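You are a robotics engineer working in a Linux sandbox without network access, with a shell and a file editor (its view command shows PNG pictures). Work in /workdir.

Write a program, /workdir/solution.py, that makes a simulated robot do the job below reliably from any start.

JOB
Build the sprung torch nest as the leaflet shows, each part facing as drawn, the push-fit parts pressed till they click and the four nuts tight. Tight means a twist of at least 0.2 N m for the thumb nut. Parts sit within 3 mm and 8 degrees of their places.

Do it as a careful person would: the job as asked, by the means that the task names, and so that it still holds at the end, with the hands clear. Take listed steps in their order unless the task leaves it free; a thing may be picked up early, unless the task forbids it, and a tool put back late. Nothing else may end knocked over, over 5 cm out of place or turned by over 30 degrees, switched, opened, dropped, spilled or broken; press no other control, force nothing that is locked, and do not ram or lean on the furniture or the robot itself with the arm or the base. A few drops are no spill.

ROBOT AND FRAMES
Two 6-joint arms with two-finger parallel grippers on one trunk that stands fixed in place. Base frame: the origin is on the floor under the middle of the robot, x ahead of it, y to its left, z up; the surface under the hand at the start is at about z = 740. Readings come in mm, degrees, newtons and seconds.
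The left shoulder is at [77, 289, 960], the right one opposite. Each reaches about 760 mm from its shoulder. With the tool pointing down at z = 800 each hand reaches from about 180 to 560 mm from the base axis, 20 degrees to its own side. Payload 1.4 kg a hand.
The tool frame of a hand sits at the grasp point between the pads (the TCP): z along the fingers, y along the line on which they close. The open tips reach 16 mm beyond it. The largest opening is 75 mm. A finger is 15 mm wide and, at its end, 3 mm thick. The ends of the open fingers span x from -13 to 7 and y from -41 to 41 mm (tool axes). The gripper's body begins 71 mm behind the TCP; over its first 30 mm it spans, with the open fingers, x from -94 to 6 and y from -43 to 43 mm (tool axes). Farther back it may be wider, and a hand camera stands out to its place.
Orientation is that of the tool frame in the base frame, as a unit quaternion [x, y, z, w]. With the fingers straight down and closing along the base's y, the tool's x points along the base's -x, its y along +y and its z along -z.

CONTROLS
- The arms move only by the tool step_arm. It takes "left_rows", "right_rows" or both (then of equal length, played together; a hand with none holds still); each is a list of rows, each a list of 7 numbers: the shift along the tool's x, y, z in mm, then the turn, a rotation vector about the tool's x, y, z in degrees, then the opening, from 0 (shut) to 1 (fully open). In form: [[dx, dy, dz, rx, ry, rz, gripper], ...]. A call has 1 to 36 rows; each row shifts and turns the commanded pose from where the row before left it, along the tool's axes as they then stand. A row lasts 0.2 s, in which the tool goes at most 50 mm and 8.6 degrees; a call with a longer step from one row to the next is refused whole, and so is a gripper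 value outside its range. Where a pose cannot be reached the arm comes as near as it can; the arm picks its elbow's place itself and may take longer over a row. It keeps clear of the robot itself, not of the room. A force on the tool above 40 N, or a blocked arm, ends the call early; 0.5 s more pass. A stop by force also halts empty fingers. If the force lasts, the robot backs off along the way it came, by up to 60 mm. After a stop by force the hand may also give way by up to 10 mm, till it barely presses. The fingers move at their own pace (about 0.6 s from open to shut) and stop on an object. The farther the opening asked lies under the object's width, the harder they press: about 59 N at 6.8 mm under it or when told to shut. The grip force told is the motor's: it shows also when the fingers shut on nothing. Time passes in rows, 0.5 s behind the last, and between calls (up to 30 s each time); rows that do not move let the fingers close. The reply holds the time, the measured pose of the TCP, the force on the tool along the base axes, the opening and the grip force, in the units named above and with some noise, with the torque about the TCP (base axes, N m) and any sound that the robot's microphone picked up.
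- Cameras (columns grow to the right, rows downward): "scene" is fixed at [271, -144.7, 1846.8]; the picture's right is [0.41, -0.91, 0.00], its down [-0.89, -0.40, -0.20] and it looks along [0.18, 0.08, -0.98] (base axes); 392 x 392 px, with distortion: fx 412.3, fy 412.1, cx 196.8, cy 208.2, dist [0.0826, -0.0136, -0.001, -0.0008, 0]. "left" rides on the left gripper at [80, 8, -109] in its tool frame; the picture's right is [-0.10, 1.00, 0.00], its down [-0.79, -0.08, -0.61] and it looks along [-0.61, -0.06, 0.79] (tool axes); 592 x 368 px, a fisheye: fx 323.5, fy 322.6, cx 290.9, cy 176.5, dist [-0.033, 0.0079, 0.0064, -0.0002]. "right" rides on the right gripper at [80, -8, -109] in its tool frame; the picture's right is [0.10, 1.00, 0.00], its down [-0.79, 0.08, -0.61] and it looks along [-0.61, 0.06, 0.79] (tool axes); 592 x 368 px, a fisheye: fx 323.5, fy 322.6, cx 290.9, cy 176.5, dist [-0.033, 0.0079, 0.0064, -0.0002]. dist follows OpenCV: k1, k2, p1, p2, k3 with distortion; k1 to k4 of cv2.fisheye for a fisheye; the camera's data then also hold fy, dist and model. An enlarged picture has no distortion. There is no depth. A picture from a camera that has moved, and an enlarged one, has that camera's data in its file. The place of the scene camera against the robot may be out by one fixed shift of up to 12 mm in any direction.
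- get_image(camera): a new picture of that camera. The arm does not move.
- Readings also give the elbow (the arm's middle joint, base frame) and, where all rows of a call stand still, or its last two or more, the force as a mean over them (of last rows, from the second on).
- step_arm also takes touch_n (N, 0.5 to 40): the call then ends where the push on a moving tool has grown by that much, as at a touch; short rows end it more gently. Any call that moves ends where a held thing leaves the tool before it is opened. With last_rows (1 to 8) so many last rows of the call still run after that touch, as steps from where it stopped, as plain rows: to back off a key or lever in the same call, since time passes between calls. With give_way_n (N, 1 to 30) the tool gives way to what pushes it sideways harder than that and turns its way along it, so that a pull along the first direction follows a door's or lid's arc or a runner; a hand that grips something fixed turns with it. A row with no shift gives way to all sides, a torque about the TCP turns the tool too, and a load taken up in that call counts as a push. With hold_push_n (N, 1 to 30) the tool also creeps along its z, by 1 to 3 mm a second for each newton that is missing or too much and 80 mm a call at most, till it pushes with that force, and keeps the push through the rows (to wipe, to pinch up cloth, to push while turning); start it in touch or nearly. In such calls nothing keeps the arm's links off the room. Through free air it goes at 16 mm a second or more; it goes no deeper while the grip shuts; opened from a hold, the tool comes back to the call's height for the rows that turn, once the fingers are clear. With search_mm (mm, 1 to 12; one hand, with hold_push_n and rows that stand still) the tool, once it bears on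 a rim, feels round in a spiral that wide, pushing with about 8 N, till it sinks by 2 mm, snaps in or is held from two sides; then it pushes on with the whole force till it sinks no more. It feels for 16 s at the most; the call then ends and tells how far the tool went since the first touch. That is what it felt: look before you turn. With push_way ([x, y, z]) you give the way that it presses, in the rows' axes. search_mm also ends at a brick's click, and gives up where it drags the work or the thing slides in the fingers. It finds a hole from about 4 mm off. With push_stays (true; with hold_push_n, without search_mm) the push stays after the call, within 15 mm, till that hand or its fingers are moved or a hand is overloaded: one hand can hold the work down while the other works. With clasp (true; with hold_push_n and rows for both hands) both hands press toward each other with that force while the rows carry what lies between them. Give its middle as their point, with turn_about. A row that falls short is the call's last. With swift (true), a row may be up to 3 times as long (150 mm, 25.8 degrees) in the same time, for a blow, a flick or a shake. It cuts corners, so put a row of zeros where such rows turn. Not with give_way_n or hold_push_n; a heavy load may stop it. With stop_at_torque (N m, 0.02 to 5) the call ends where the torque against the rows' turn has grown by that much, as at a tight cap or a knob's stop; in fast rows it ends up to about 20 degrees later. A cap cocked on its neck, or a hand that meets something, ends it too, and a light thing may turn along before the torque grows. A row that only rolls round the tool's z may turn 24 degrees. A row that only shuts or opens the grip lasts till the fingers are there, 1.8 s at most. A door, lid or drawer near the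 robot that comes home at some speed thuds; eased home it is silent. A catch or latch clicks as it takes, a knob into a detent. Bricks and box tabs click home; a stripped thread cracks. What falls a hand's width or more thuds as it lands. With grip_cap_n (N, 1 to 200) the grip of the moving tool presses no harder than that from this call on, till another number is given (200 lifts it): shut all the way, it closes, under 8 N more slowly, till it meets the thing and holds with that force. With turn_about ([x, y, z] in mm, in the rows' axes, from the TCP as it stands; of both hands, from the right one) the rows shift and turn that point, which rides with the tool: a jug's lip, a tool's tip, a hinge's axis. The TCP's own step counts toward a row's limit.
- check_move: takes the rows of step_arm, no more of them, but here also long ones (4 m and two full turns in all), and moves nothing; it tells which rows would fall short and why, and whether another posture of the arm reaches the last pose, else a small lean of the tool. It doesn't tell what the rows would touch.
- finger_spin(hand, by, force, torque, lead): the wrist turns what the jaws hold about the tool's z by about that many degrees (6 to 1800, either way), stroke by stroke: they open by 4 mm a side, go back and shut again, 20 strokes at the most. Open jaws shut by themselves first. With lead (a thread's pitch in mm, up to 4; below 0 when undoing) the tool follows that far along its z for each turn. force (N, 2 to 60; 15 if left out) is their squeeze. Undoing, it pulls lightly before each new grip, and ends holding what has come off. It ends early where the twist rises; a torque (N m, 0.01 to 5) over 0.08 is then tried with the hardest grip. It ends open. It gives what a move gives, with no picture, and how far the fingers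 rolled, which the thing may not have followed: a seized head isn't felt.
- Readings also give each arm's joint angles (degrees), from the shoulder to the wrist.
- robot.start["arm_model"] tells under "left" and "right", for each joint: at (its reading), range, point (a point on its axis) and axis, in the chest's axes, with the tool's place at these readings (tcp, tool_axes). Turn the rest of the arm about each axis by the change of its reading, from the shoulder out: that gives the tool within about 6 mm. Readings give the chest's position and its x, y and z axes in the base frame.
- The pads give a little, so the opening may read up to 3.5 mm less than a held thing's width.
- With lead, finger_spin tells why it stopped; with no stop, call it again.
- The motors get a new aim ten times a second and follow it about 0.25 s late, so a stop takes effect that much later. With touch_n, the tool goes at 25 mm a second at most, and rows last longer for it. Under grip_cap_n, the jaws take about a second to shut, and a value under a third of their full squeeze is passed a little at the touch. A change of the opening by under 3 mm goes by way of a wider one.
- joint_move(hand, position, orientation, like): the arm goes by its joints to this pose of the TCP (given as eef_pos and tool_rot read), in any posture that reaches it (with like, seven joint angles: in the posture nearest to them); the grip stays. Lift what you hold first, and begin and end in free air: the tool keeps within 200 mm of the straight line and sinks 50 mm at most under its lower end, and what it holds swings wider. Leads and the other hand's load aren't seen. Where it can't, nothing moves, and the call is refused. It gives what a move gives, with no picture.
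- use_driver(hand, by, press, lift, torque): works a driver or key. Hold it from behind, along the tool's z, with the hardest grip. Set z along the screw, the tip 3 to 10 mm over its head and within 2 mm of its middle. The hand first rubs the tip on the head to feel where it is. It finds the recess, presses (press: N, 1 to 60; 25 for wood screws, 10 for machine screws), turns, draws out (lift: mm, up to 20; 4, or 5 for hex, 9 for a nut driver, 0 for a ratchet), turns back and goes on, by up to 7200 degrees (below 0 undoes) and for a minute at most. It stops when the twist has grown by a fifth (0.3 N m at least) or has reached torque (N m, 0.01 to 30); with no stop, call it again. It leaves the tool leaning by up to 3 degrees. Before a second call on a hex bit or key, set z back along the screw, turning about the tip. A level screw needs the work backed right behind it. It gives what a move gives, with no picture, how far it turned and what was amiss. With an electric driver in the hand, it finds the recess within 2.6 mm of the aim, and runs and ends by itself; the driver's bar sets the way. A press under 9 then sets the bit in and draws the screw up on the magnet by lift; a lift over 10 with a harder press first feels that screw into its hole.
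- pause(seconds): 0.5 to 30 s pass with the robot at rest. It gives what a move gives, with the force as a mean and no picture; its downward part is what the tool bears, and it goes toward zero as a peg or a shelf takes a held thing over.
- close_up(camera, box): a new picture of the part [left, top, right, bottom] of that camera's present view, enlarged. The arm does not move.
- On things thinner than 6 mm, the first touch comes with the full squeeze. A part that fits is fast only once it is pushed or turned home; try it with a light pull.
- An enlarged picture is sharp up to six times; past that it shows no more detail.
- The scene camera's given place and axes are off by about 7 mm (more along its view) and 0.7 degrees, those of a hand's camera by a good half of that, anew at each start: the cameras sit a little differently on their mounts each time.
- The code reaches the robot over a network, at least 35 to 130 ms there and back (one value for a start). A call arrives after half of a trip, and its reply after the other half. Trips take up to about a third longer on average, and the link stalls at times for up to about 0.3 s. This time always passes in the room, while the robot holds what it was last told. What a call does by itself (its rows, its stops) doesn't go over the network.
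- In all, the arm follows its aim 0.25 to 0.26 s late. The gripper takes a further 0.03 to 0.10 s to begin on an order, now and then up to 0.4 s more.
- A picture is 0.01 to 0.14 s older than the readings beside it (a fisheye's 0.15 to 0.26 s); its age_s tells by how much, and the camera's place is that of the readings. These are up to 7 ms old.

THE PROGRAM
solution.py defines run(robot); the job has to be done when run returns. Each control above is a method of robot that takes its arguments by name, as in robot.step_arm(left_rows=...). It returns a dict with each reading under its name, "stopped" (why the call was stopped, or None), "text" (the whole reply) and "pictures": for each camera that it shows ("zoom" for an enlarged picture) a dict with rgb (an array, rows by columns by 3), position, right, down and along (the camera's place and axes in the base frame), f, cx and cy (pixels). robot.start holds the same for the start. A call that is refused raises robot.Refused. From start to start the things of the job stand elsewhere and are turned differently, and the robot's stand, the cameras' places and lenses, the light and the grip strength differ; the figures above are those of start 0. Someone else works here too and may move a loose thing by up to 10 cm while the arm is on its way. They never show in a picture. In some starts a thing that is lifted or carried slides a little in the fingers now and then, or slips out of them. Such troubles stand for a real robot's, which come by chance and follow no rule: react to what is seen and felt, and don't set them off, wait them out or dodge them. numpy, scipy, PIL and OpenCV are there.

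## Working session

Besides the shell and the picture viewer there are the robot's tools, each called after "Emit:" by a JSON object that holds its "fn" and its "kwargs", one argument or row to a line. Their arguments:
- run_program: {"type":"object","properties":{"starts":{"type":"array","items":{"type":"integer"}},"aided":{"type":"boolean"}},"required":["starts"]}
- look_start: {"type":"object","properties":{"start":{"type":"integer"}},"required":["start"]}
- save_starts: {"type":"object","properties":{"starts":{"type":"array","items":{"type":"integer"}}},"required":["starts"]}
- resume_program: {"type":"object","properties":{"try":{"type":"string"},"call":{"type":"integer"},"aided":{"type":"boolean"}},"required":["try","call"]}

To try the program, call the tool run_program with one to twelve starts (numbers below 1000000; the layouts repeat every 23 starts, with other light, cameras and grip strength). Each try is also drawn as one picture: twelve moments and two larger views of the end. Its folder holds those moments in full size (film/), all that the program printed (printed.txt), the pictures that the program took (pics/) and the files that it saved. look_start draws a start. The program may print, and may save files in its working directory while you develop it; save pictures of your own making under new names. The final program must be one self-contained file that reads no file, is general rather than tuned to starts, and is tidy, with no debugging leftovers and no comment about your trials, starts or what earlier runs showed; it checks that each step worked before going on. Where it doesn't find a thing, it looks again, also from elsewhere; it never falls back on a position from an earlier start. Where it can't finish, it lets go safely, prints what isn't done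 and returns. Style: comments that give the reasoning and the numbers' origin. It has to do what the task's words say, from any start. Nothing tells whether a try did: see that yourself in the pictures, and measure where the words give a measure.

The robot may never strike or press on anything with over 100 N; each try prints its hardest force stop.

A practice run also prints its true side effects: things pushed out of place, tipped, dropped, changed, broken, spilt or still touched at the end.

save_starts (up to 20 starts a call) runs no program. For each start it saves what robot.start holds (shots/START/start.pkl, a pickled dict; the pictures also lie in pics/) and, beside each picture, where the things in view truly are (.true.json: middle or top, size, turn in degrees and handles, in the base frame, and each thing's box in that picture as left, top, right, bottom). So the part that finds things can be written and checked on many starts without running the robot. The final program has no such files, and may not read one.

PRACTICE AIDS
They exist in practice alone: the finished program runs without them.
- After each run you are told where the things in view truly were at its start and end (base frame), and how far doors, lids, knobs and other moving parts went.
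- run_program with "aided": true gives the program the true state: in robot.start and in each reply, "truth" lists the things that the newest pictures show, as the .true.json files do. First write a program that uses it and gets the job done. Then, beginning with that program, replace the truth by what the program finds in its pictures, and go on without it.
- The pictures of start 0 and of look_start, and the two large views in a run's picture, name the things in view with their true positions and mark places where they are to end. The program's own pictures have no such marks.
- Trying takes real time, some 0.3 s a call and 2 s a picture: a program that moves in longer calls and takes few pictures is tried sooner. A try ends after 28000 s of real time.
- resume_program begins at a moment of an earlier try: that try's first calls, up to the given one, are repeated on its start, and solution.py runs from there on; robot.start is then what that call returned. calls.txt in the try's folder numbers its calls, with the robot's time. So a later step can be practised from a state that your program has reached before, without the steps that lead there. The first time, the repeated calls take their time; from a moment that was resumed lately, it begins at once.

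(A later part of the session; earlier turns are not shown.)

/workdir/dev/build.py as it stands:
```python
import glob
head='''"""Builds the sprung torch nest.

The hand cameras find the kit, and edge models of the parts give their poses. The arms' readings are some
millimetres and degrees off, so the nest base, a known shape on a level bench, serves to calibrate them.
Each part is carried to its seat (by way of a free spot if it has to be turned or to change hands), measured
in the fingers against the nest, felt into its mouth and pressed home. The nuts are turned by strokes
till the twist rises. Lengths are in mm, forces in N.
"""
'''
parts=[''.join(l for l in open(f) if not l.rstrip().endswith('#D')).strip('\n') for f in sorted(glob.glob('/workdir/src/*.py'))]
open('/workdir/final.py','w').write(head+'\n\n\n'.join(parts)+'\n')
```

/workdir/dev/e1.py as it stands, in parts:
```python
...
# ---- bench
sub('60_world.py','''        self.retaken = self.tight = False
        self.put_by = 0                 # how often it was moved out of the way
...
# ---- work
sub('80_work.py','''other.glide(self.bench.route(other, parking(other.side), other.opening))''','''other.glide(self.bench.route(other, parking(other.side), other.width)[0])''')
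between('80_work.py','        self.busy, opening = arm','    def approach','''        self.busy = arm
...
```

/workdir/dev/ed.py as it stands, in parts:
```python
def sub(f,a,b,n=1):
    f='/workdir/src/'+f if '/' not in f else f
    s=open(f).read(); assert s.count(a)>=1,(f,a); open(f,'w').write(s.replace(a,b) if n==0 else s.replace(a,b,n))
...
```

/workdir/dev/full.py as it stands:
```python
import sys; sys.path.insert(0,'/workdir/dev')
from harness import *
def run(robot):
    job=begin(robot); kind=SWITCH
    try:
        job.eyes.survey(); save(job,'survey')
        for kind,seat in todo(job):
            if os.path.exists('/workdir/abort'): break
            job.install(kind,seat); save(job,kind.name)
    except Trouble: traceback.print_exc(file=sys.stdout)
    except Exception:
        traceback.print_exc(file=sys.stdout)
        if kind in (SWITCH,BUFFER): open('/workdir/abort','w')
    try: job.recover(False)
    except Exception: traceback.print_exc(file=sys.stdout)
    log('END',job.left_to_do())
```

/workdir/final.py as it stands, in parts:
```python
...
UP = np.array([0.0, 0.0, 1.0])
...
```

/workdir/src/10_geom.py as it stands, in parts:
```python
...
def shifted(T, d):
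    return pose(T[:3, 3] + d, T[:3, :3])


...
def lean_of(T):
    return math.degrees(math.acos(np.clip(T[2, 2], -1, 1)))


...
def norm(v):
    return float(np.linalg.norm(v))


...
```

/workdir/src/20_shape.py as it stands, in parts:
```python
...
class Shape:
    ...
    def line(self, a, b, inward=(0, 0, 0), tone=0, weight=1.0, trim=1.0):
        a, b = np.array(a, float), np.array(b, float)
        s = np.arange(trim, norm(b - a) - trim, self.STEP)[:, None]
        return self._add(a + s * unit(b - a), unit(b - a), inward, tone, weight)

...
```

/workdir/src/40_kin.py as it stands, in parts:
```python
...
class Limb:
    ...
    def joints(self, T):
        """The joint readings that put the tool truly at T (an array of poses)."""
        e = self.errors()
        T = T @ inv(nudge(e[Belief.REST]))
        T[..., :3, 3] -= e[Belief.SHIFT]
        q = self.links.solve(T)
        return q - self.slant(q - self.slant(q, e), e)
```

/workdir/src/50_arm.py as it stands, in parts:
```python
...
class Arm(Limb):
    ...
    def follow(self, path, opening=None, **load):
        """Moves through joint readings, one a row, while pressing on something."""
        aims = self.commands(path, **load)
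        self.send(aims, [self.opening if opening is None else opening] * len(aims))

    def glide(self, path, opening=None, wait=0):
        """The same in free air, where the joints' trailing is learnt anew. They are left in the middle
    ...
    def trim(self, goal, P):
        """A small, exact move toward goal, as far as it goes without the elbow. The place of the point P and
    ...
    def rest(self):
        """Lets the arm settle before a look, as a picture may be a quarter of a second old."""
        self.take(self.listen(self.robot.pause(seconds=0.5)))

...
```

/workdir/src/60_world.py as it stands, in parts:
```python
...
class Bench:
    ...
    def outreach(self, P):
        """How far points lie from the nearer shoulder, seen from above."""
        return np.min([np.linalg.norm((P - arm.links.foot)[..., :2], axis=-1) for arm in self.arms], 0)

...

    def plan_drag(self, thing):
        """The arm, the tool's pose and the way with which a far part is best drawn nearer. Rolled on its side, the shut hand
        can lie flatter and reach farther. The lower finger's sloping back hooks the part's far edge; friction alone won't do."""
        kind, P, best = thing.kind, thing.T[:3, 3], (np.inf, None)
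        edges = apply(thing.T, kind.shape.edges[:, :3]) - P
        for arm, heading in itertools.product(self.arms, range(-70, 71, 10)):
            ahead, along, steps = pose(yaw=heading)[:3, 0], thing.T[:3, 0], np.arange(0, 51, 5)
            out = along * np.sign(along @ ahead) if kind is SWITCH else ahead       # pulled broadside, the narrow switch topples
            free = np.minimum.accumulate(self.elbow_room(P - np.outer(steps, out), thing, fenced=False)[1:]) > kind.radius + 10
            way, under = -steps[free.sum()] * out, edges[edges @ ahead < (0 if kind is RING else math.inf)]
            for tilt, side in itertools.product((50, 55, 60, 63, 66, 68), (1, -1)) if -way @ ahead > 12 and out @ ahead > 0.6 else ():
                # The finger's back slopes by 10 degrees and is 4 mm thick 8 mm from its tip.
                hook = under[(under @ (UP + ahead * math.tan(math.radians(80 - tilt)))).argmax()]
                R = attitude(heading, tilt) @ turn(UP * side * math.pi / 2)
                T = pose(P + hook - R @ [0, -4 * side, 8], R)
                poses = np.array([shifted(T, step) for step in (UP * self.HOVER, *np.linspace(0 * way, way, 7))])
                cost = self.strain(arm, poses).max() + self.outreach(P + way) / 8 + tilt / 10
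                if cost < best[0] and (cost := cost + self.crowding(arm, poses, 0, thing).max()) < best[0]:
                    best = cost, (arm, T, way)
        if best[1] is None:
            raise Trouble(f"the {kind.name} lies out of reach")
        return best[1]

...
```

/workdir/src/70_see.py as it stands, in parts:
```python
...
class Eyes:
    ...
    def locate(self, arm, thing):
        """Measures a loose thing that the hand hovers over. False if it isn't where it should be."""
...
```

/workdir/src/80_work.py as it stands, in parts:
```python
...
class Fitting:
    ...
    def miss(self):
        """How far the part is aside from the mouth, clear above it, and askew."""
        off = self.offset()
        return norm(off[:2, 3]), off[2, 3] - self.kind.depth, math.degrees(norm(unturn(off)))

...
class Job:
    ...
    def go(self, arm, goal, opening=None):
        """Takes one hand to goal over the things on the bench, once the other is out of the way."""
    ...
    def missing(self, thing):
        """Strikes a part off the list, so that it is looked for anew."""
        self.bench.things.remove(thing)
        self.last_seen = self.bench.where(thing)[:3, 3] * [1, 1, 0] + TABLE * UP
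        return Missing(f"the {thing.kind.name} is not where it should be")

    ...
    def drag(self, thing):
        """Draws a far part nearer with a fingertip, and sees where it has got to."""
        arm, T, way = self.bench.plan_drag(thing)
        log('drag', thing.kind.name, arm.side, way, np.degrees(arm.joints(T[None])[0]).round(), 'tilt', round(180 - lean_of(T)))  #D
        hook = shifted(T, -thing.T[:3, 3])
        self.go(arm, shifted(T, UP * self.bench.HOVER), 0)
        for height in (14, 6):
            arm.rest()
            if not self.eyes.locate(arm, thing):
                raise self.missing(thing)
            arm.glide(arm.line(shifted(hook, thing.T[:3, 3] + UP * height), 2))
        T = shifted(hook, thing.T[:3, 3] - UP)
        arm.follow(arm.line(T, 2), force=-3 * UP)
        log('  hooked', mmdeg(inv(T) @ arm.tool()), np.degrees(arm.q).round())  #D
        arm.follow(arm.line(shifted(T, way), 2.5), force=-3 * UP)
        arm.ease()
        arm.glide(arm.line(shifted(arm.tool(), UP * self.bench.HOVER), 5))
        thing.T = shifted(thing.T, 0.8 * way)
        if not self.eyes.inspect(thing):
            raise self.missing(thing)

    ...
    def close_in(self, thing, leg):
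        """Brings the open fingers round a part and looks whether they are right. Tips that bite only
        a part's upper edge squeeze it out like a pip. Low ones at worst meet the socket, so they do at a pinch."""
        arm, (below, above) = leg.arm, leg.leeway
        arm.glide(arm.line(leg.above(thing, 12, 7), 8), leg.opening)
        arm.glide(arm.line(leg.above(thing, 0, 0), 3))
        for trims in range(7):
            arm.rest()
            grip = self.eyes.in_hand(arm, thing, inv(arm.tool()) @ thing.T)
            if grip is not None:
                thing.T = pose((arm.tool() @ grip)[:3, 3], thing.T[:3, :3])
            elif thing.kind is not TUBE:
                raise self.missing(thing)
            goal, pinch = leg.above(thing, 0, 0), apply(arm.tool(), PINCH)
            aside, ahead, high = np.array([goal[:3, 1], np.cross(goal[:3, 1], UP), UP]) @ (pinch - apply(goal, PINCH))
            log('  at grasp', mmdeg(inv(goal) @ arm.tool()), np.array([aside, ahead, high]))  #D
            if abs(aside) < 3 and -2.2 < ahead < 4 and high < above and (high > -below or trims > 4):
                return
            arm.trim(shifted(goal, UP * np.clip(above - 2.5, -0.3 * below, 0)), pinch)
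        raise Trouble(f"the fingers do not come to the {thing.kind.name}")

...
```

View /workdir/v/a.png

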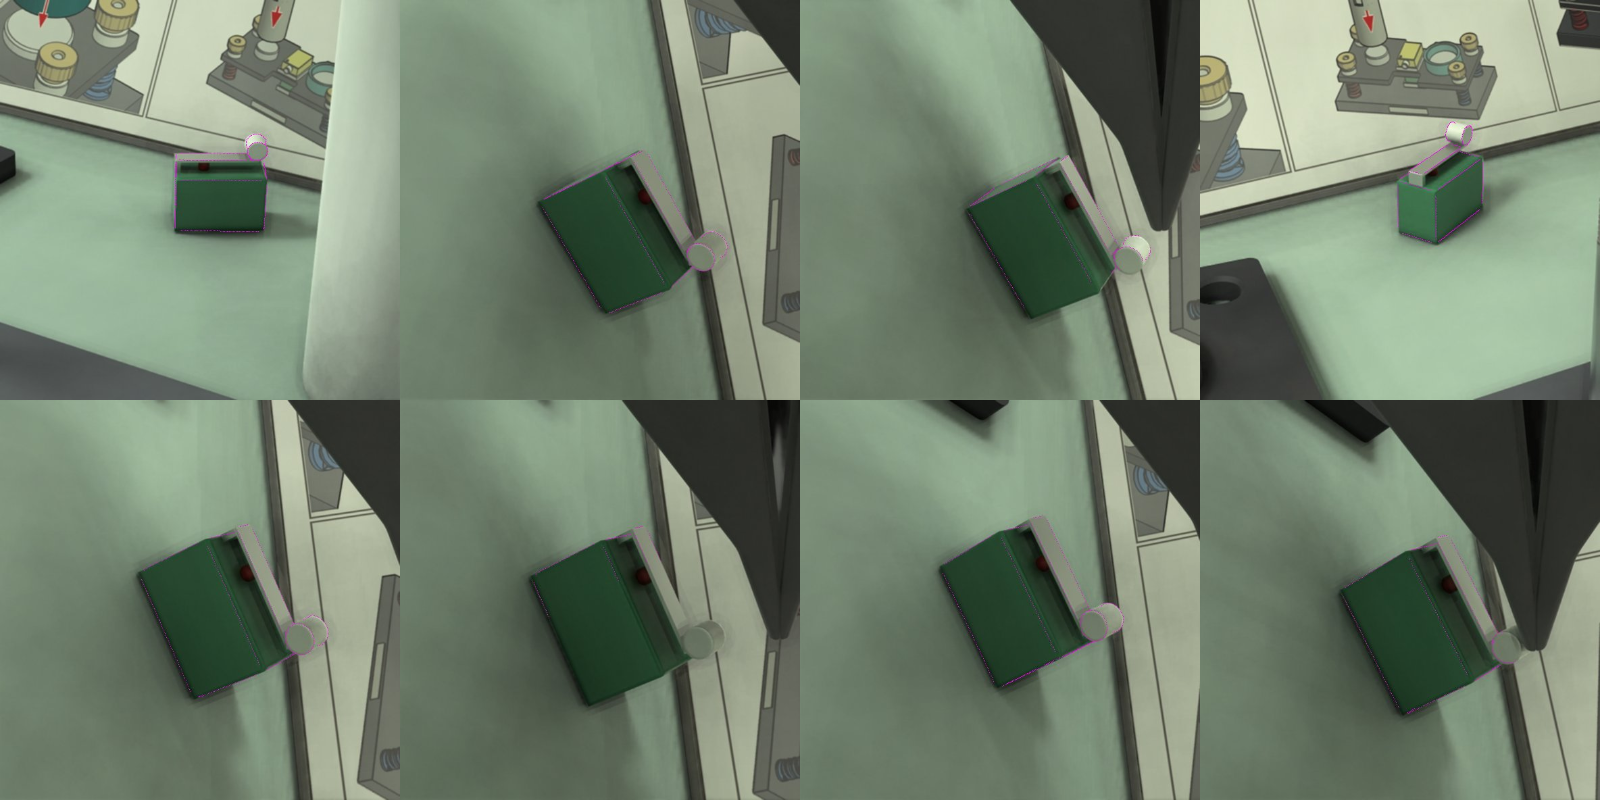

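```bash
cd /workdir/dev; cat ed.py; python3 - <<'E'
from ed import *
sub('80_work.py','''        arm, T, way = self.bench.plan_drag(thing)
        log('drag', thing.kind.name, arm.side, way, np.degrees(arm.joints(T[None])[0]).round(), 'tilt', round(180 - lean_of(T)))  #D
        hook = shifted(T, -thing.T[:3, 3])
        self.go(arm, shifted(T, UP * self.bench.HOVER), 0)
        for height in (14, 6):
            arm.rest()
            if not self.eyes.locate(arm, thing):
                raise self.missing(thing)
            arm.glide(arm.line(shifted(hook, thing.T[:3, 3] + UP * height), 2))
        T = shifted(hook, thing.T[:3, 3] - UP)
        arm.follow(arm.line(T, 2), force=-3 * UP)
''','''        for look in range(5):           # with the wrist rolled so far, the first guess may be 20 mm out
            (arm, T, way), before = self.bench.plan_drag(thing, look > 0), thing.T
            log('drag', thing.kind.name, arm.side, way, np.degrees(arm.joints(T[None])[0]).round(), 'tilt', round(180 - lean_of(T)))  #D
            self.go(arm, shifted(T, UP * (14 if look else self.bench.HOVER)), 0)
            arm.rest()
            if not self.eyes.locate(arm, thing):
                raise self.missing(thing)
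            if look and norm((thing.T - before)[:3, 3]) < 3:
                break
        T = shifted(T, (thing.T - before)[:3, 3] - UP)
        arm.glide(arm.line(shifted(T, UP * 7), 2))
        arm.follow(arm.line(T, 2), force=-3 * UP)
''')
sub('80_work.py','''            arm.trim(shifted(goal, UP * np.clip(above - 2.5, -0.3 * below, 0)), pinch)
''','''            # At full stretch a trim shares out what it can't mend, so tips that stay high are aimed lower each time.
            arm.trim(shifted(goal, UP * (np.clip(above - 2.5, -0.3 * below, 0) - max(0, trims - 1) * (high >= above))), pinch)
''')
sub('60_world.py','def plan_drag(self, thing):','def plan_drag(self, thing, hovering):')
sub('60_world.py','self.outreach(P + way) / 8 + tilt / 10\n','self.outreach(P + way) / 8 + tilt / 10 + hovering * arm.miss(T) / 10\n')
E
grep -n "plan_drag" *.py ../src/*.py; python3 build.py; python3 undef.py; cd ..; rm -f abort; cp dev/full.py solution.py
```

```text
def sub(f,a,b,n=1):
    f='/workdir/src/'+f if '/' not in f else f
    s=open(f).read(); assert s.count(a)>=1,(f,a); open(f,'w').write(s.replace(a,b) if n==0 else s.replace(a,b,n))
def between(f,a,b,new):
    f='/workdir/src/'+f if '/' not in f else f
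    s=open(f).read(); i=s.index(a); j=s.index(b,i) if b else len(s); open(f,'w').write(s[:i]+new+s[j:])
t30.py:9:            try: a,T,way=b.plan_drag(t); print(t.kind.name,a.side,way,np.degrees(a.joints(T[None])[0]).round(),180-lean_of(T),time.time()-t0)
t33.py:5:a,T,way=b.plan_drag(sw); print(a.side,way,np.degrees(a.joints(T[None])[0]).round(),180-lean_of(T),T[:3,3])
../src/60_world.py:181:    def plan_drag(self, thing, hovering):
../src/80_work.py:185:            (arm, T, way), before = self.bench.plan_drag(thing, look > 0), thing.T
unused local a in sleeve
unused local thick in hand_points
unused local across in hand_points
unused local y in hand_points
unused local t in __init__
unused local fetch in __init__
unused local Y in refine
unused local mid in slide
unused local k in creep
unused local gap in in_path
unused local cost in plan_strokes
unused local r in route
unused local z in route
unused local P in layer
unused local least in candidates
unused local shot in colour_match
unused local C in cover
unused local cover in find_nest
unused local arm in calibrate
unused local prior in locate
unused local scales in locate
unused local lean in in_hand
unused local reach in in_hand
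unused local a in notches
unused local P in wriggle
unused local T in wriggle
unused globals {'run'}
never read {'y'}
never set {'step_arm', 'Refused', 'get_image', 'equations', 'as_rotvec', 'start', 'close_up', 'as_matrix', 'from_quat', 'pause', 'from_matrix'}
```

Emit:
{"fn": "run_program", "kwargs": {
  "starts": [58,59,60,61,62,63,64,65,66,67,68]
}}

```text
start 58: the program ran to its end; ended at 730 s after 434 calls; force stops 0; side effects: none; picture: runs/052_start58/film.png
truly, at the start (base frame, mm): nest base middle [509.0, -42.0, 779.0], turned -97.0 degrees; die spring middle [563.0, 155.0, 755.0], turned -30.0 degrees; die spring middle [623.0, -82.0, 755.0], turned -176.0 degrees; die spring middle [503.0, 179.0, 755.0], turned -109.0 degrees; die spring middle [387.0, 1.0, 755.0], turned 50.0 degrees; nest plate middle [669.0, 128.0, 751.0], turned -89.0 degrees; guide bush middle [612.0, -24.0, 748.0], turned 141.0 degrees; guide bush middle [552.0, -304.0, 748.0], turned -98.0 degrees; guide bush middle [498.0, 111.0, 748.0], turned -123.0 degrees; guide bush middle [357.0, -282.0, 748.0], turned 24.0 degrees; limit switch middle [462.0, -217.0, 755.0], turned 179.0 degrees; stop buffer middle [393.0, 113.0, 753.0], turned 160.0 degrees; stop buffer middle [305.0, 196.0, 753.0], turned 113.0 degrees; thumb nut middle [497.0, -383.0, 747.0], turned 84.0 degrees; thumb nut middle [282.0, -77.0, 747.0], turned -56.0 degrees; thumb nut middle [659.0, -305.0, 747.0], turned -162.0 degrees
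truly, at the end (base frame, mm): nest base middle [509.0, -42.0, 779.0], turned -97.0 degrees; die spring middle [486.0, 48.0, 773.0], turned -48.0 degrees; die spring middle [533.0, -131.0, 773.0], turned 177.0 degrees; die spring middle [554.0, 40.0, 773.0], turned -125.0 degrees; die spring middle [464.0, -123.0, 773.0], turned 34.0 degrees; nest plate middle [509.0, -41.0, 799.0], turned -97.0 degrees; guide bush middle [532.0, -131.0, 796.0], turned 95.0 degrees; guide bush middle [465.0, -123.0, 796.0], turned -76.0 degrees; guide bush middle [486.0, 48.0, 796.0], turned -130.0 degrees; guide bush middle [729.0, -26.0, 751.0], turned -174.0 degrees; limit switch middle [509.0, -42.0, 773.0], turned -97.0 degrees; thumb nut middle [497.0, -383.0, 747.0], turned 84.0 degrees; thumb nut middle [282.0, -77.0, 747.0], turned -56.0 degrees; thumb nut middle [659.0, -305.0, 747.0], turned -162.0 degrees; thumb nut middle [766.0, -366.0, 747.0], turned -25.0 degrees; sensor unit middle [440.0, -338.0, 749.0], turned -63.0 degrees

start 59: the program ran to its end; ended at 2115 s after 1175 calls; force stops 0; side effects: none; picture: runs/052_start59/film.png
truly, at the start (base frame, mm): nest base middle [546.0, -63.0, 779.0], turned -91.0 degrees; die spring middle [328.0, 17.0, 755.0], turned 90.0 degrees; die spring middle [647.0, -101.0, 755.0], turned 142.0 degrees; die spring middle [416.0, 59.0, 755.0], turned 47.0 degrees; die spring middle [377.0, 2.0, 755.0], turned 108.0 degrees; nest plate middle [591.0, 154.0, 751.0], turned 1.0 degrees; guide bush middle [439.0, -21.0, 748.0], turned 87.0 degrees; guide bush middle [598.0, -201.0, 748.0], turned -174.0 degrees; guide bush middle [456.0, -209.0, 748.0], turned 21.0 degrees; guide bush middle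 [691.0, -195.0, 748.0], turned 160.0 degrees; limit switch middle [383.0, -184.0, 755.0], turned 85.0 degrees; stop buffer middle [443.0, 173.0, 753.0], turned 54.0 degrees; stop buffer middle [416.0, 238.0, 753.0], turned 107.0 degrees; thumb nut middle [581.0, -347.0, 747.0], turned 60.0 degrees; thumb nut middle [512.0, -296.0, 747.0], turned -25.0 degrees; thumb nut middle [426.0, -106.0, 747.0], turned 136.0 degrees
truly, at the end (base frame, mm): nest base middle [546.0, -63.0, 779.0], turned -91.0 degrees; die spring middle [582.0, 22.0, 773.0], turned 109.0 degrees; die spring middle [514.0, 24.0, 773.0], turned 46.0 degrees; die spring middle [510.0, -149.0, 773.0], turned 87.0 degrees; nest plate middle [546.0, -63.0, 798.0], turned -91.0 degrees; guide bush middle [514.0, 23.0, 796.0], turned 94.0 degrees; guide bush middle [578.0, -150.0, 796.0], turned 162.0 degrees; guide bush middle [510.0, -149.0, 796.0], turned 28.0 degrees; guide bush middle [582.0, 22.0, 796.0], turned -179.0 degrees; thumb nut middle [582.0, 22.0, 811.0], turned 66.0 degrees; thumb nut middle [578.0, -150.0, 811.0], turned -66.0 degrees; thumb nut middle [514.0, 24.0, 811.0], turned 108.0 degrees; thumb nut middle [510.0, -148.0, 811.0], turned -92.0 degrees; sensor unit middle [542.0, -63.0, 805.0], turned -91.0 degrees; nest ring middle [545.0, -115.0, 805.0], turned 69.0 degrees; holder tube middle [547.0, -11.0, 852.0], turned -92.0 degrees

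start 60: the program ran to its end; ended at 95 s after 45 calls; force stops 0; side effects: none; picture: runs/052_start60/film.png
truly, at the start (base frame, mm): nest base middle [550.0, -55.0, 779.0], turned -90.0 degrees; die spring middle [460.0, 139.0, 755.0], turned 97.0 degrees; die spring middle [434.0, 4.0, 755.0], turned 48.0 degrees; die spring middle [454.0, 265.0, 755.0], turned -81.0 degrees; die spring middle [488.0, 203.0, 755.0], turned 136.0 degrees; nest plate middle [664.0, 177.0, 751.0], turned -96.0 degrees; guide bush middle [675.0, -149.0, 748.0], turned 58.0 degrees; guide bush middle [689.0, -238.0, 748.0], turned -42.0 degrees; guide bush middle [475.0, -331.0, 748.0], turned -103.0 degrees; guide bush middle [418.0, -130.0, 748.0], turned -29.0 degrees; limit switch middle [703.0, -1.0, 755.0], turned -59.0 degrees; stop buffer middle [391.0, 213.0, 753.0], turned 155.0 degrees; stop buffer middle [547.0, 208.0, 753.0], turned -128.0 degrees; thumb nut middle [611.0, -294.0, 747.0], turned -112.0 degrees; thumb nut middle [487.0, -274.0, 747.0], turned 70.0 degrees; thumb nut middle [562.0, -286.0, 747.0], turned 163.0 degrees
truly, at the end (base frame, mm): nest base middle [550.0, -55.0, 779.0], turned -90.0 degrees; die spring middle [460.0, 139.0, 755.0], turned 97.0 degrees; die spring middle [434.0, 4.0, 755.0], turned 48.0 degrees; die spring middle [454.0, 265.0, 755.0], turned -81.0 degrees; die spring middle [488.0, 203.0, 755.0], turned 136.0 degrees; nest plate middle [664.0, 177.0, 751.0], turned -96.0 degrees; guide bush middle [675.0, -149.0, 748.0], turned 58.0 degrees; guide bush middle [689.0, -238.0, 748.0], turned -42.0 degrees; guide bush middle [475.0, -331.0, 748.0], turned -103.0 degrees; guide bush middle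 [418.0, -130.0, 748.0], turned -29.0 degrees; limit switch middle [703.0, -1.0, 755.0], turned -59.0 degrees; stop buffer middle [391.0, 213.0, 753.0], turned 155.0 degrees; stop buffer middle [547.0, 208.0, 753.0], turned -128.0 degrees; thumb nut middle [611.0, -294.0, 747.0], turned -112.0 degrees; thumb nut middle [487.0, -274.0, 747.0], turned 70.0 degrees; thumb nut middle [562.0, -286.0, 747.0], turned 163.0 degrees

start 61: the program ran to its end; ended at 2308 s after 1339 calls; force stops 0; side effects: none; picture: runs/052_start61/film.png
truly, at the start (base frame, mm): nest base middle [550.0, -105.0, 779.0], turned -90.0 degrees; die spring middle [482.0, 138.0, 755.0], turned 144.0 degrees; die spring middle [375.0, 78.0, 755.0], turned 91.0 degrees; die spring middle [640.0, -46.0, 755.0], turned 126.0 degrees; die spring middle [568.0, 44.0, 755.0], turned 147.0 degrees; nest plate middle [650.0, 120.0, 751.0], turned -90.0 degrees; guide bush middle [418.0, -393.0, 748.0], turned 168.0 degrees; guide bush middle [676.0, -437.0, 748.0], turned 69.0 degrees; guide bush middle [519.0, -374.0, 748.0], turned 91.0 degrees; guide bush middle [368.0, -91.0, 748.0], turned -155.0 degrees; limit switch middle [529.0, -303.0, 755.0], turned 164.0 degrees; stop buffer middle [339.0, -33.0, 753.0], turned 80.0 degrees; stop buffer middle [523.0, 261.0, 753.0], turned -163.0 degrees; thumb nut middle [458.0, -28.0, 747.0], turned -22.0 degrees; thumb nut middle [471.0, -433.0, 747.0], turned 24.0 degrees; thumb nut middle [351.0, -276.0, 747.0], turned 34.0 degrees
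truly, at the end (base frame, mm): nest base middle [550.0, -105.0, 779.0], turned -90.0 degrees; die spring middle [516.0, -19.0, 773.0], turned 125.0 degrees; die spring middle [584.0, -19.0, 773.0], turned 136.0 degrees; die spring middle [516.0, -191.0, 773.0], turned 97.0 degrees; nest plate middle [550.0, -105.0, 798.0], turned -90.0 degrees; guide bush middle [584.0, -191.0, 796.0], turned -155.0 degrees; guide bush middle [584.0, -19.0, 796.0], turned 138.0 degrees; guide bush middle [515.0, -191.0, 796.0], turned 109.0 degrees; guide bush middle [516.0, -19.0, 796.0], turned -159.0 degrees; stop buffer middle [550.0, -53.0, 771.0], turned 70.0 degrees; thumb nut middle [516.0, -19.0, 811.0], turned -83.0 degrees; thumb nut middle [584.0, -19.0, 811.0], turned 111.0 degrees; thumb nut middle [584.0, -191.0, 811.0], turned 31.0 degrees; thumb nut middle [516.0, -191.0, 811.0], turned 27.0 degrees; sensor unit middle [545.0, -105.0, 805.0], turned -90.0 degrees; nest ring middle [550.0, -157.0, 805.0], turned 70.0 degrees

start 62: the program ran to its end; ended at 2158 s after 1301 calls; force stops 0; side effects: none; picture: runs/052_start62/film.png
truly, at the start (base frame, mm): nest base middle [593.0, -102.0, 779.0], turned 10.0 degrees; die spring middle [424.0, 126.0, 755.0], turned 89.0 degrees; die spring middle [445.0, -43.0, 755.0], turned -130.0 degrees; die spring middle [420.0, -114.0, 755.0], turned -11.0 degrees; die spring middle [340.0, 52.0, 755.0], turned 166.0 degrees; nest plate middle [596.0, 99.0, 751.0], turned -80.0 degrees; guide bush middle [466.0, 24.0, 748.0], turned -116.0 degrees; guide bush middle [482.0, -385.0, 748.0], turned -85.0 degrees; guide bush middle [409.0, -220.0, 748.0], turned 101.0 degrees; guide bush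 middle [345.0, -92.0, 748.0], turned 68.0 degrees; limit switch middle [516.0, -274.0, 755.0], turned -20.0 degrees; stop buffer middle [425.0, 84.0, 753.0], turned 58.0 degrees; stop buffer middle [444.0, 175.0, 753.0], turned -91.0 degrees; thumb nut middle [543.0, -344.0, 747.0], turned -99.0 degrees; thumb nut middle [649.0, -386.0, 747.0], turned -7.0 degrees; thumb nut middle [485.0, -211.0, 747.0], turned -179.0 degrees
truly, at the end (base frame, mm): nest base middle [562.0, -103.0, 779.0], turned 10.0 degrees; die spring middle [472.0, -84.0, 773.0], turned 68.0 degrees; die spring middle [483.0, -151.0, 773.0], turned -11.0 degrees; nest plate middle [562.0, -103.0, 798.0], turned 10.0 degrees; guide bush middle [653.0, -122.0, 796.0], turned -141.0 degrees; guide bush middle [472.0, -84.0, 796.0], turned 33.0 degrees; guide bush middle [483.0, -151.0, 796.0], turned 108.0 degrees; guide bush middle [642.0, -56.0, 796.0], turned 14.0 degrees; limit switch middle [562.0, -103.0, 773.0], turned 10.0 degrees; stop buffer middle [511.0, -112.0, 771.0], turned 47.0 degrees; thumb nut middle [653.0, -122.0, 811.0], turned -108.0 degrees; thumb nut middle [472.0, -84.0, 811.0], turned 0.0 degrees; thumb nut middle [483.0, -151.0, 811.0], turned 131.0 degrees; thumb nut middle [641.0, -55.0, 811.0], turned -20.0 degrees; sensor unit middle [563.0, -108.0, 805.0], turned 10.0 degrees; nest ring middle [614.0, -95.0, 805.0], turned -109.0 degrees

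start 63: the program ran to its end; ended at 1929 s after 1134 calls; force stops 0; side effects: none; picture: runs/052_start63/film.png
truly, at the start (base frame, mm): nest base middle [650.0, -75.0, 779.0], turned -94.0 degrees; die spring middle [313.0, 171.0, 755.0], turned 94.0 degrees; die spring middle [462.0, 204.0, 755.0], turned 140.0 degrees; die spring middle [477.0, 310.0, 755.0], turned 144.0 degrees; die spring middle [508.0, -79.0, 755.0], turned 137.0 degrees; nest plate middle [642.0, 217.0, 751.0], turned -93.0 degrees; guide bush middle [534.0, -147.0, 748.0], turned 96.0 degrees; guide bush middle [375.0, -326.0, 748.0], turned 70.0 degrees; guide bush middle [397.0, -241.0, 748.0], turned -83.0 degrees; guide bush middle [425.0, 44.0, 748.0], turned 124.0 degrees; limit switch middle [559.0, 10.0, 755.0], turned 178.0 degrees; stop buffer middle [325.0, 231.0, 753.0], turned -51.0 degrees; stop buffer middle [379.0, 83.0, 753.0], turned -110.0 degrees; thumb nut middle [508.0, -284.0, 747.0], turned -64.0 degrees; thumb nut middle [771.0, -311.0, 747.0], turned 60.0 degrees; thumb nut middle [463.0, -221.0, 747.0], turned -35.0 degrees
truly, at the end (base frame, mm): nest base middle [627.0, -54.0, 779.0], turned -96.0 degrees; die spring middle [602.0, 34.0, 773.0], turned 18.0 degrees; die spring middle [670.0, 28.0, 773.0], turned 38.0 degrees; die spring middle [585.0, -136.0, 773.0], turned 61.0 degrees; nest plate middle [626.0, -54.0, 798.0], turned -96.0 degrees; guide bush middle [584.0, -137.0, 796.0], turned 90.0 degrees; guide bush middle [669.0, 28.0, 796.0], turned -156.0 degrees; guide bush middle [652.0, -143.0, 796.0], turned -41.0 degrees; guide bush middle [601.0, 35.0, 796.0], turned 136.0 degrees; limit switch middle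 [627.0, -54.0, 773.0], turned -96.0 degrees; stop buffer middle [621.0, -106.0, 771.0], turned -89.0 degrees; stop buffer middle [632.0, -2.0, 771.0], turned -97.0 degrees; thumb nut middle [652.0, -143.0, 811.0], turned -109.0 degrees; thumb nut middle [771.0, -311.0, 747.0], turned 60.0 degrees; thumb nut middle [584.0, -136.0, 811.0], turned -75.0 degrees; thumb nut middle [601.0, 35.0, 811.0], turned 89.0 degrees

start 64: the program ran to its end; ended at 2004 s after 1125 calls; force stops 0; side effects: none; picture: runs/052_start64/film.png
truly, at the start (base frame, mm): nest base middle [503.0, -163.0, 779.0], turned -93.0 degrees; die spring middle [365.0, -12.0, 755.0], turned 125.0 degrees; die spring middle [646.0, -178.0, 755.0], turned 110.0 degrees; die spring middle [408.0, 141.0, 755.0], turned -10.0 degrees; die spring middle [542.0, 62.0, 755.0], turned -24.0 degrees; nest plate middle [659.0, 97.0, 751.0], turned -91.0 degrees; guide bush middle [583.0, -405.0, 748.0], turned -111.0 degrees; guide bush middle [742.0, -496.0, 748.0], turned -48.0 degrees; guide bush middle [481.0, -348.0, 748.0], turned -64.0 degrees; guide bush middle [386.0, -444.0, 748.0], turned 135.0 degrees; limit switch middle [328.0, -140.0, 755.0], turned 119.0 degrees; stop buffer middle [495.0, 119.0, 753.0], turned 87.0 degrees; stop buffer middle [563.0, 221.0, 753.0], turned -110.0 degrees; thumb nut middle [477.0, -421.0, 747.0], turned -118.0 degrees; thumb nut middle [393.0, -188.0, 747.0], turned -20.0 degrees; thumb nut middle [390.0, -82.0, 747.0], turned 29.0 degrees
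truly, at the end (base frame, mm): nest base middle [503.0, -163.0, 779.0], turned -93.0 degrees; die spring middle [473.0, -76.0, 773.0], turned 113.0 degrees; die spring middle [464.0, -248.0, 773.0], turned 106.0 degrees; die spring middle [541.0, -79.0, 773.0], turned -32.0 degrees; nest plate middle [502.0, -163.0, 798.0], turned -93.0 degrees; guide bush middle [465.0, -247.0, 796.0], turned -116.0 degrees; guide bush middle [473.0, -76.0, 796.0], turned -29.0 degrees; guide bush middle [532.0, -250.0, 796.0], turned -120.0 degrees; thumb nut middle [541.0, -79.0, 811.0], turned -89.0 degrees; thumb nut middle [465.0, -247.0, 811.0], turned -73.0 degrees; thumb nut middle [473.0, -75.0, 811.0], turned -35.0 degrees; thumb nut middle [533.0, -250.0, 811.0], turned 13.0 degrees; sensor unit middle [498.0, -163.0, 805.0], turned -92.0 degrees; nest ring middle [500.0, -215.0, 805.0], turned -162.0 degrees; holder tube middle [505.0, -111.0, 852.0], turned -93.0 degrees; switch button middle [460.0, 355.0, 747.0], turned -90.0 degrees

start 65: the program ran to its end; ended at 762 s after 410 calls; force stops 0; side effects: none; picture: runs/052_start65/film.png
truly, at the start (base frame, mm): nest base middle [601.0, -25.0, 779.0], turned 172.0 degrees; die spring middle [352.0, 267.0, 755.0], turned -172.0 degrees; die spring middle [547.0, 201.0, 755.0], turned 109.0 degrees; die spring middle [416.0, -248.0, 755.0], turned 72.0 degrees; die spring middle [481.0, 162.0, 755.0], turned -27.0 degrees; nest plate middle [650.0, 170.0, 751.0], turned -90.0 degrees; guide bush middle [696.0, -376.0, 748.0], turned 16.0 degrees; guide bush middle [329.0, -365.0, 748.0], turned -36.0 degrees; guide bush middle [429.0, 48.0, 748.0], turned 38.0 degrees; guide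 bush middle [475.0, -246.0, 748.0], turned 102.0 degrees; limit switch middle [498.0, 311.0, 755.0], turned 167.0 degrees; stop buffer middle [737.0, 200.0, 753.0], turned -75.0 degrees; stop buffer middle [358.0, 206.0, 753.0], turned -176.0 degrees; thumb nut middle [787.0, -351.0, 747.0], turned -174.0 degrees; thumb nut middle [416.0, -118.0, 747.0], turned 74.0 degrees; thumb nut middle [422.0, -38.0, 747.0], turned -179.0 degrees
truly, at the end (base frame, mm): nest base middle [573.0, -17.0, 779.0], turned 171.0 degrees; die spring middle [653.0, -64.0, 773.0], turned 136.0 degrees; die spring middle [482.0, -37.0, 773.0], turned 80.0 degrees; die spring middle [664.0, 3.0, 773.0], turned 172.0 degrees; die spring middle [493.0, 30.0, 773.0], turned -37.0 degrees; nest plate middle [582.0, -20.0, 829.0], turned 171.0 degrees; guide bush middle [696.0, -376.0, 748.0], turned 16.0 degrees; guide bush middle [329.0, -365.0, 748.0], turned -36.0 degrees; guide bush middle [429.0, 48.0, 748.0], turned 38.0 degrees; guide bush middle [475.0, -246.0, 748.0], turned 102.0 degrees; limit switch middle [573.0, -17.0, 773.0], turned 170.0 degrees; stop buffer middle [522.0, -9.0, 771.0], turned -104.0 degrees; stop buffer middle [624.0, -25.0, 771.0], turned 105.0 degrees; thumb nut middle [787.0, -351.0, 747.0], turned -174.0 degrees; thumb nut middle [416.0, -118.0, 747.0], turned 74.0 degrees; thumb nut middle [422.0, -38.0, 747.0], turned -179.0 degrees

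start 66: the program ran to its end; ended at 1985 s after 1115 calls; force stops 0; side effects: none; picture: runs/052_start66/film.png
truly, at the start (base frame, mm): nest base middle [550.0, -55.0, 779.0], turned -90.0 degrees; die spring middle [636.0, -154.0, 755.0], turned -157.0 degrees; die spring middle [510.0, 304.0, 755.0], turned -39.0 degrees; die spring middle [469.0, 155.0, 755.0], turned -37.0 degrees; die spring middle [460.0, 296.0, 755.0], turned 124.0 degrees; nest plate middle [651.0, 215.0, 751.0], turned -89.0 degrees; guide bush middle [452.0, -315.0, 748.0], turned 68.0 degrees; guide bush middle [612.0, -204.0, 748.0], turned -107.0 degrees; guide bush middle [499.0, -352.0, 748.0], turned 173.0 degrees; guide bush middle [452.0, -383.0, 748.0], turned -138.0 degrees; limit switch middle [445.0, -66.0, 755.0], turned -96.0 degrees; stop buffer middle [492.0, 218.0, 753.0], turned -83.0 degrees; stop buffer middle [463.0, 107.0, 753.0], turned 155.0 degrees; thumb nut middle [580.0, -349.0, 747.0], turned 135.0 degrees; thumb nut middle [549.0, -237.0, 747.0], turned 29.0 degrees; thumb nut middle [696.0, -129.0, 747.0], turned -123.0 degrees
truly, at the end (base frame, mm): nest base middle [549.0, -55.0, 779.0], turned -90.0 degrees; die spring middle [584.0, 31.0, 773.0], turned 171.0 degrees; die spring middle [515.0, 31.0, 773.0], turned -48.0 degrees; die spring middle [515.0, -141.0, 773.0], turned -26.0 degrees; nest plate middle [549.0, -55.0, 798.0], turned -90.0 degrees; guide bush middle [515.0, -141.0, 796.0], turned 105.0 degrees; guide bush middle [516.0, 31.0, 796.0], turned -120.0 degrees; guide bush middle [583.0, -141.0, 796.0], turned -178.0 degrees; guide bush middle [584.0, 30.0, 796.0], turned -31.0 degrees; thumb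 nut middle [584.0, 31.0, 811.0], turned 119.0 degrees; thumb nut middle [515.0, -141.0, 811.0], turned 18.0 degrees; thumb nut middle [583.0, -141.0, 811.0], turned 175.0 degrees; thumb nut middle [516.0, 31.0, 811.0], turned 114.0 degrees; sensor unit middle [545.0, -55.0, 805.0], turned -90.0 degrees; nest ring middle [549.0, -107.0, 805.0], turned -75.0 degrees; holder tube middle [549.0, -3.0, 852.0], turned -92.0 degrees

start 67: the program ran to its end; ended at 2397 s after 1445 calls; force stops 0; side effects: none; picture: runs/052_start67/film.png
truly, at the start (base frame, mm): nest base middle [611.0, -65.0, 779.0], turned -53.0 degrees; die spring middle [377.0, 78.0, 755.0], turned -162.0 degrees; die spring middle [493.0, 252.0, 755.0], turned -5.0 degrees; die spring middle [477.0, 21.0, 755.0], turned 158.0 degrees; die spring middle [430.0, -3.0, 755.0], turned 121.0 degrees; nest plate middle [662.0, 193.0, 751.0], turned -84.0 degrees; guide bush middle [551.0, -386.0, 748.0], turned -99.0 degrees; guide bush middle [467.0, -172.0, 748.0], turned 33.0 degrees; guide bush middle [641.0, -409.0, 748.0], turned -34.0 degrees; guide bush middle [572.0, -335.0, 748.0], turned 72.0 degrees; limit switch middle [520.0, 148.0, 755.0], turned 154.0 degrees; stop buffer middle [332.0, 62.0, 753.0], turned -107.0 degrees; stop buffer middle [361.0, 215.0, 753.0], turned -79.0 degrees; thumb nut middle [444.0, -221.0, 747.0], turned 85.0 degrees; thumb nut middle [372.0, -254.0, 747.0], turned 52.0 degrees; thumb nut middle [635.0, -326.0, 747.0], turned 154.0 degrees
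truly, at the end (base frame, mm): nest base middle [611.0, -65.0, 779.0], turned -53.0 degrees; die spring middle [587.0, 24.0, 773.0], turned -154.0 degrees; die spring middle [532.0, -17.0, 773.0], turned 156.0 degrees; die spring middle [636.0, -154.0, 773.0], turned 97.0 degrees; nest plate middle [611.0, -65.0, 798.0], turned -53.0 degrees; guide bush middle [690.0, -113.0, 796.0], turned -5.0 degrees; guide bush middle [532.0, -17.0, 796.0], turned 49.0 degrees; guide bush middle [586.0, 24.0, 796.0], turned 54.0 degrees; guide bush middle [636.0, -154.0, 796.0], turned 126.0 degrees; thumb nut middle [532.0, -17.0, 811.0], turned 59.0 degrees; thumb nut middle [586.0, 24.0, 811.0], turned 81.0 degrees; thumb nut middle [690.0, -113.0, 811.0], turned 133.0 degrees; thumb nut middle [636.0, -154.0, 811.0], turned -46.0 degrees; sensor unit middle [607.0, -67.0, 805.0], turned -53.0 degrees; nest ring middle [642.0, -106.0, 805.0], turned -45.0 degrees; holder tube middle [580.0, -23.0, 852.0], turned -53.0 degrees

start 68: the program ran to its end; ended at 2050 s after 1126 calls; force stops 0; side effects: none; picture: runs/052_start68/film.png
truly, at the start (base frame, mm): nest base middle [550.0, -55.0, 779.0], turned -90.0 degrees; die spring middle [562.0, 165.0, 755.0], turned -41.0 degrees; die spring middle [549.0, 218.0, 755.0], turned -92.0 degrees; die spring middle [677.0, -75.0, 755.0], turned -36.0 degrees; die spring middle [364.0, 113.0, 755.0], turned -69.0 degrees; nest plate middle [668.0, 211.0, 751.0], turned -90.0 degrees; guide bush middle [456.0, 22.0, 748.0], turned -79.0 degrees; guide bush middle [633.0, 64.0, 748.0], turned -170.0 degrees; guide bush middle [385.0, -90.0, 748.0], turned 32.0 degrees; guide bush middle [458.0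, -203.0, 748.0], turned -64.0 degrees; limit switch middle [503.0, 142.0, 755.0], turned -27.0 degrees; stop buffer middle [401.0, 71.0, 753.0], turned 151.0 degrees; stop buffer middle [366.0, 246.0, 753.0], turned -99.0 degrees; thumb nut middle [365.0, -369.0, 747.0], turned 2.0 degrees; thumb nut middle [697.0, -371.0, 747.0], turned 94.0 degrees; thumb nut middle [520.0, -224.0, 747.0], turned -109.0 degrees
truly, at the end (base frame, mm): nest base middle [550.0, -55.0, 779.0], turned -90.0 degrees; die spring middle [516.0, 31.0, 773.0], turned -51.0 degrees; die spring middle [584.0, 30.0, 773.0], turned -56.0 degrees; die spring middle [515.0, -141.0, 773.0], turned -149.0 degrees; nest plate middle [549.0, -55.0, 798.0], turned -90.0 degrees; guide bush middle [516.0, 31.0, 796.0], turned -72.0 degrees; guide bush middle [584.0, 30.0, 796.0], turned -164.0 degrees; guide bush middle [583.0, -141.0, 796.0], turned 20.0 degrees; guide bush middle [516.0, -141.0, 796.0], turned -36.0 degrees; stop buffer middle [550.0, -107.0, 771.0], turned -178.0 degrees; thumb nut middle [584.0, 31.0, 811.0], turned 54.0 degrees; thumb nut middle [583.0, -141.0, 811.0], turned 103.0 degrees; thumb nut middle [516.0, 31.0, 811.0], turned -150.0 degrees; thumb nut middle [515.0, -141.0, 811.0], turned 2.0 degrees; sensor unit middle [545.0, -55.0, 805.0], turned -90.0 degrees; nest ring middle [549.0, -107.0, 805.0], turned -10.0 degrees
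```

```bash
cd /workdir; for s in 58 59 60 61 62 63 64 65 66 67 68; do echo "== $s"; grep -E "Trouble|END|drag |haul " runs/052_start$s/out.txt | cut -c1-200; done
```

```text
== 58
Trouble with the guide bush: the guide bush is not where it should be
Trouble with the guide bush: the guide bush lies out of reach
Trouble with the guide bush: the guide bush lies out of reach
Trouble with the guide bush: the guide bush lies out of reach
Trouble with the guide bush: the guide bush lies out of reach
Trouble with the guide bush: the guide bush lies out of reach
Trouble with the guide bush: the guide bush lies out of reach
Trouble with the guide bush: the guide bush lies out of reach
Trouble with the guide bush: the guide bush lies out of reach
Trouble with the guide bush: the guide bush lies out of reach
Trouble with the guide bush: the guide bush lies out of reach
Trouble with the guide bush: the guide bush lies out of reach
    raise Trouble(f"many tries did not fit the {kind.name}")
core.Trouble: many tries did not fit the guide bush
[434 730s r1051 c61] END ['guide bush', 'thumb nut', 'thumb nut', 'thumb nut', 'thumb nut', 'sensor', 'ring', 'tube']
== 59
Trouble with the stop buffer: the stop buffer is not where it should be
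[1175 2115s r3086 c115] END []
== 60
[24 49s r69 c13] drag limit switch left [-22.86  44.47  -0.  ] [-22.  90.  14.  20.  -3. -91.] tilt 60
Trouble with the limit switch: the limit switch lies out of reach
Trouble with the limit switch: the limit switch lies out of reach
Trouble with the limit switch: the limit switch lies out of reach
Trouble with the limit switch: the limit switch lies out of reach
Trouble with the limit switch: the limit switch lies out of reach
Trouble with the limit switch: the limit switch lies out of reach
Trouble with the limit switch: the limit switch lies out of reach
    raise Trouble(f"many tries did not fit the {kind.name}")
core.Trouble: many tries did not fit the limit switch
[45 94s r111 c20] END ['limit switch', 'stop buffer', 'stop buffer', 'red spring', 'red spring', 'blue spring', 'blue spring', 'plate', 'guide bush', 'guide bush', 'guide bush', 'guide bush', 'thumb n
== 61
Trouble with the limit switch: the nest is not where it was
Trouble with the red spring: the red spring is not where it should be
Trouble with the thumb nut: the fingers closed on 0 mm, not on the thumb nut
[1339 2308s r3518 c125] END []
== 62
[22 36s r58 c10] haul [-38.   0.   0.] right (588,-109) h9 t30 q[20 60 49 42  3 12] 1.0904926731991567
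[1301 2158s r3393 c112] END []
== 63
[37 75s r91 c13] haul [-26.87  26.87   0.  ] right (644,-77) h-4 t45 q[25 72 32 39 21 18] 4.066288709443517
[69 125s r145 c17] drag thumb nut right [-49.24  -8.68  -0.  ] [  1.  92.  14.  18.  -7. -98.] tilt 60
Trouble with the limit switch: the thumb nut lies out of reach
Trouble with the limit switch: the thumb nut lies out of reach
Trouble with the limit switch: the thumb nut lies out of reach
Trouble with the limit switch: the thumb nut lies out of reach
Trouble with the thumb nut: the thumb nut lies out of reach
Trouble with the thumb nut: the thumb nut lies out of reach
Trouble with the thumb nut: the thumb nut lies out of reach
Trouble with the thumb nut: the thumb nut lies out of reach
Trouble with the thumb nut: the thumb nut lies out of reach
Trouble with the thumb nut: the thumb nut lies out of reach
Trouble with the thumb nut: the thumb nut lies out of reach
    raise Trouble(f"many tries did not fit the {kind.name}")
core.Trouble: many tries did not fit the thumb nut
[1134 1928s r2804 c95] END ['thumb nut', 'sensor', 'ring', 'tube']
== 64
Trouble with the stop buffer: the stop buffer is not where it should be
[1125 2004s r2933 c105] END []
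== 65
[48 88s r102 c13] haul [-36.71   9.84   0.  ] right (599,-22) h-8 t35 q[31 76 18 59 22 32] 8.283105656555557
Trouble with the limit switch: the thumb nut lies out of reach
Trouble with the limit switch: the thumb nut lies out of reach
Trouble with the limit switch: the thumb nut lies out of reach
Trouble with the limit switch: the thumb nut lies out of reach
Trouble with the blue spring: the blue spring is not where it should be
Trouble with the blue spring: the thumb nut lies out of reach
Trouble with the blue spring: the thumb nut lies out of reach
Trouble with the blue spring: the thumb nut lies out of reach
Trouble with the blue spring: the thumb nut lies out of reach
Trouble with the plate: stopped in row 10 (left hand): the held thing left the tool; the commanded pose is now the measured one
Trouble with the plate: the thumb nut lies out of reach
Trouble with the plate: the thumb nut lies out of reach
Trouble with the plate: the thumb nut lies out of reach
Trouble with the plate: the thumb nut lies out of reach
Trouble with the plate: the nest is not where it was
Trouble while clearing up: there is no room to put down the plate
Trouble while clearing up: there is no room to put down the plate
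Trouble while clearing up: there is no room to put down the plate
Trouble with the plate: the plate is not where it should be
Trouble while clearing up: there is no room to put down the plate
Trouble while clearing up: there is no room to put down the plate
Trouble while clearing up: there is no room to put down the plate
    raise Trouble(f"many tries did not fit the {kind.name}")
core.Trouble: many tries did not fit the plate
Trouble while clearing up: there is no room to put down the plate
Trouble while clearing up: there is no room to put down the plate
Trouble while clearing up: there is no room to put down the plate
[410 762s r873 c83] END ['plate', 'guide bush', 'guide bush', 'guide bush', 'guide bush', 'thumb nut', 'thumb nut', 'thumb nut', 'thumb nut', 'sensor', 'ring', 'tube']
== 66
[1115 1985s r3138 c106] END []
== 67
Trouble with the guide bush: the fingers do not come to the guide bush
Trouble with the guide bush: the guide bush is not where it should be
Trouble with the guide bush: the fingers do not come to the guide bush
Trouble with the guide bush: the fingers do not come to the guide bush
Trouble with the guide bush: the fingers do not come to the guide bush
[1445 2397s r3489 c117] END []
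== 68
[1126 2050s r3068 c105] END []
```

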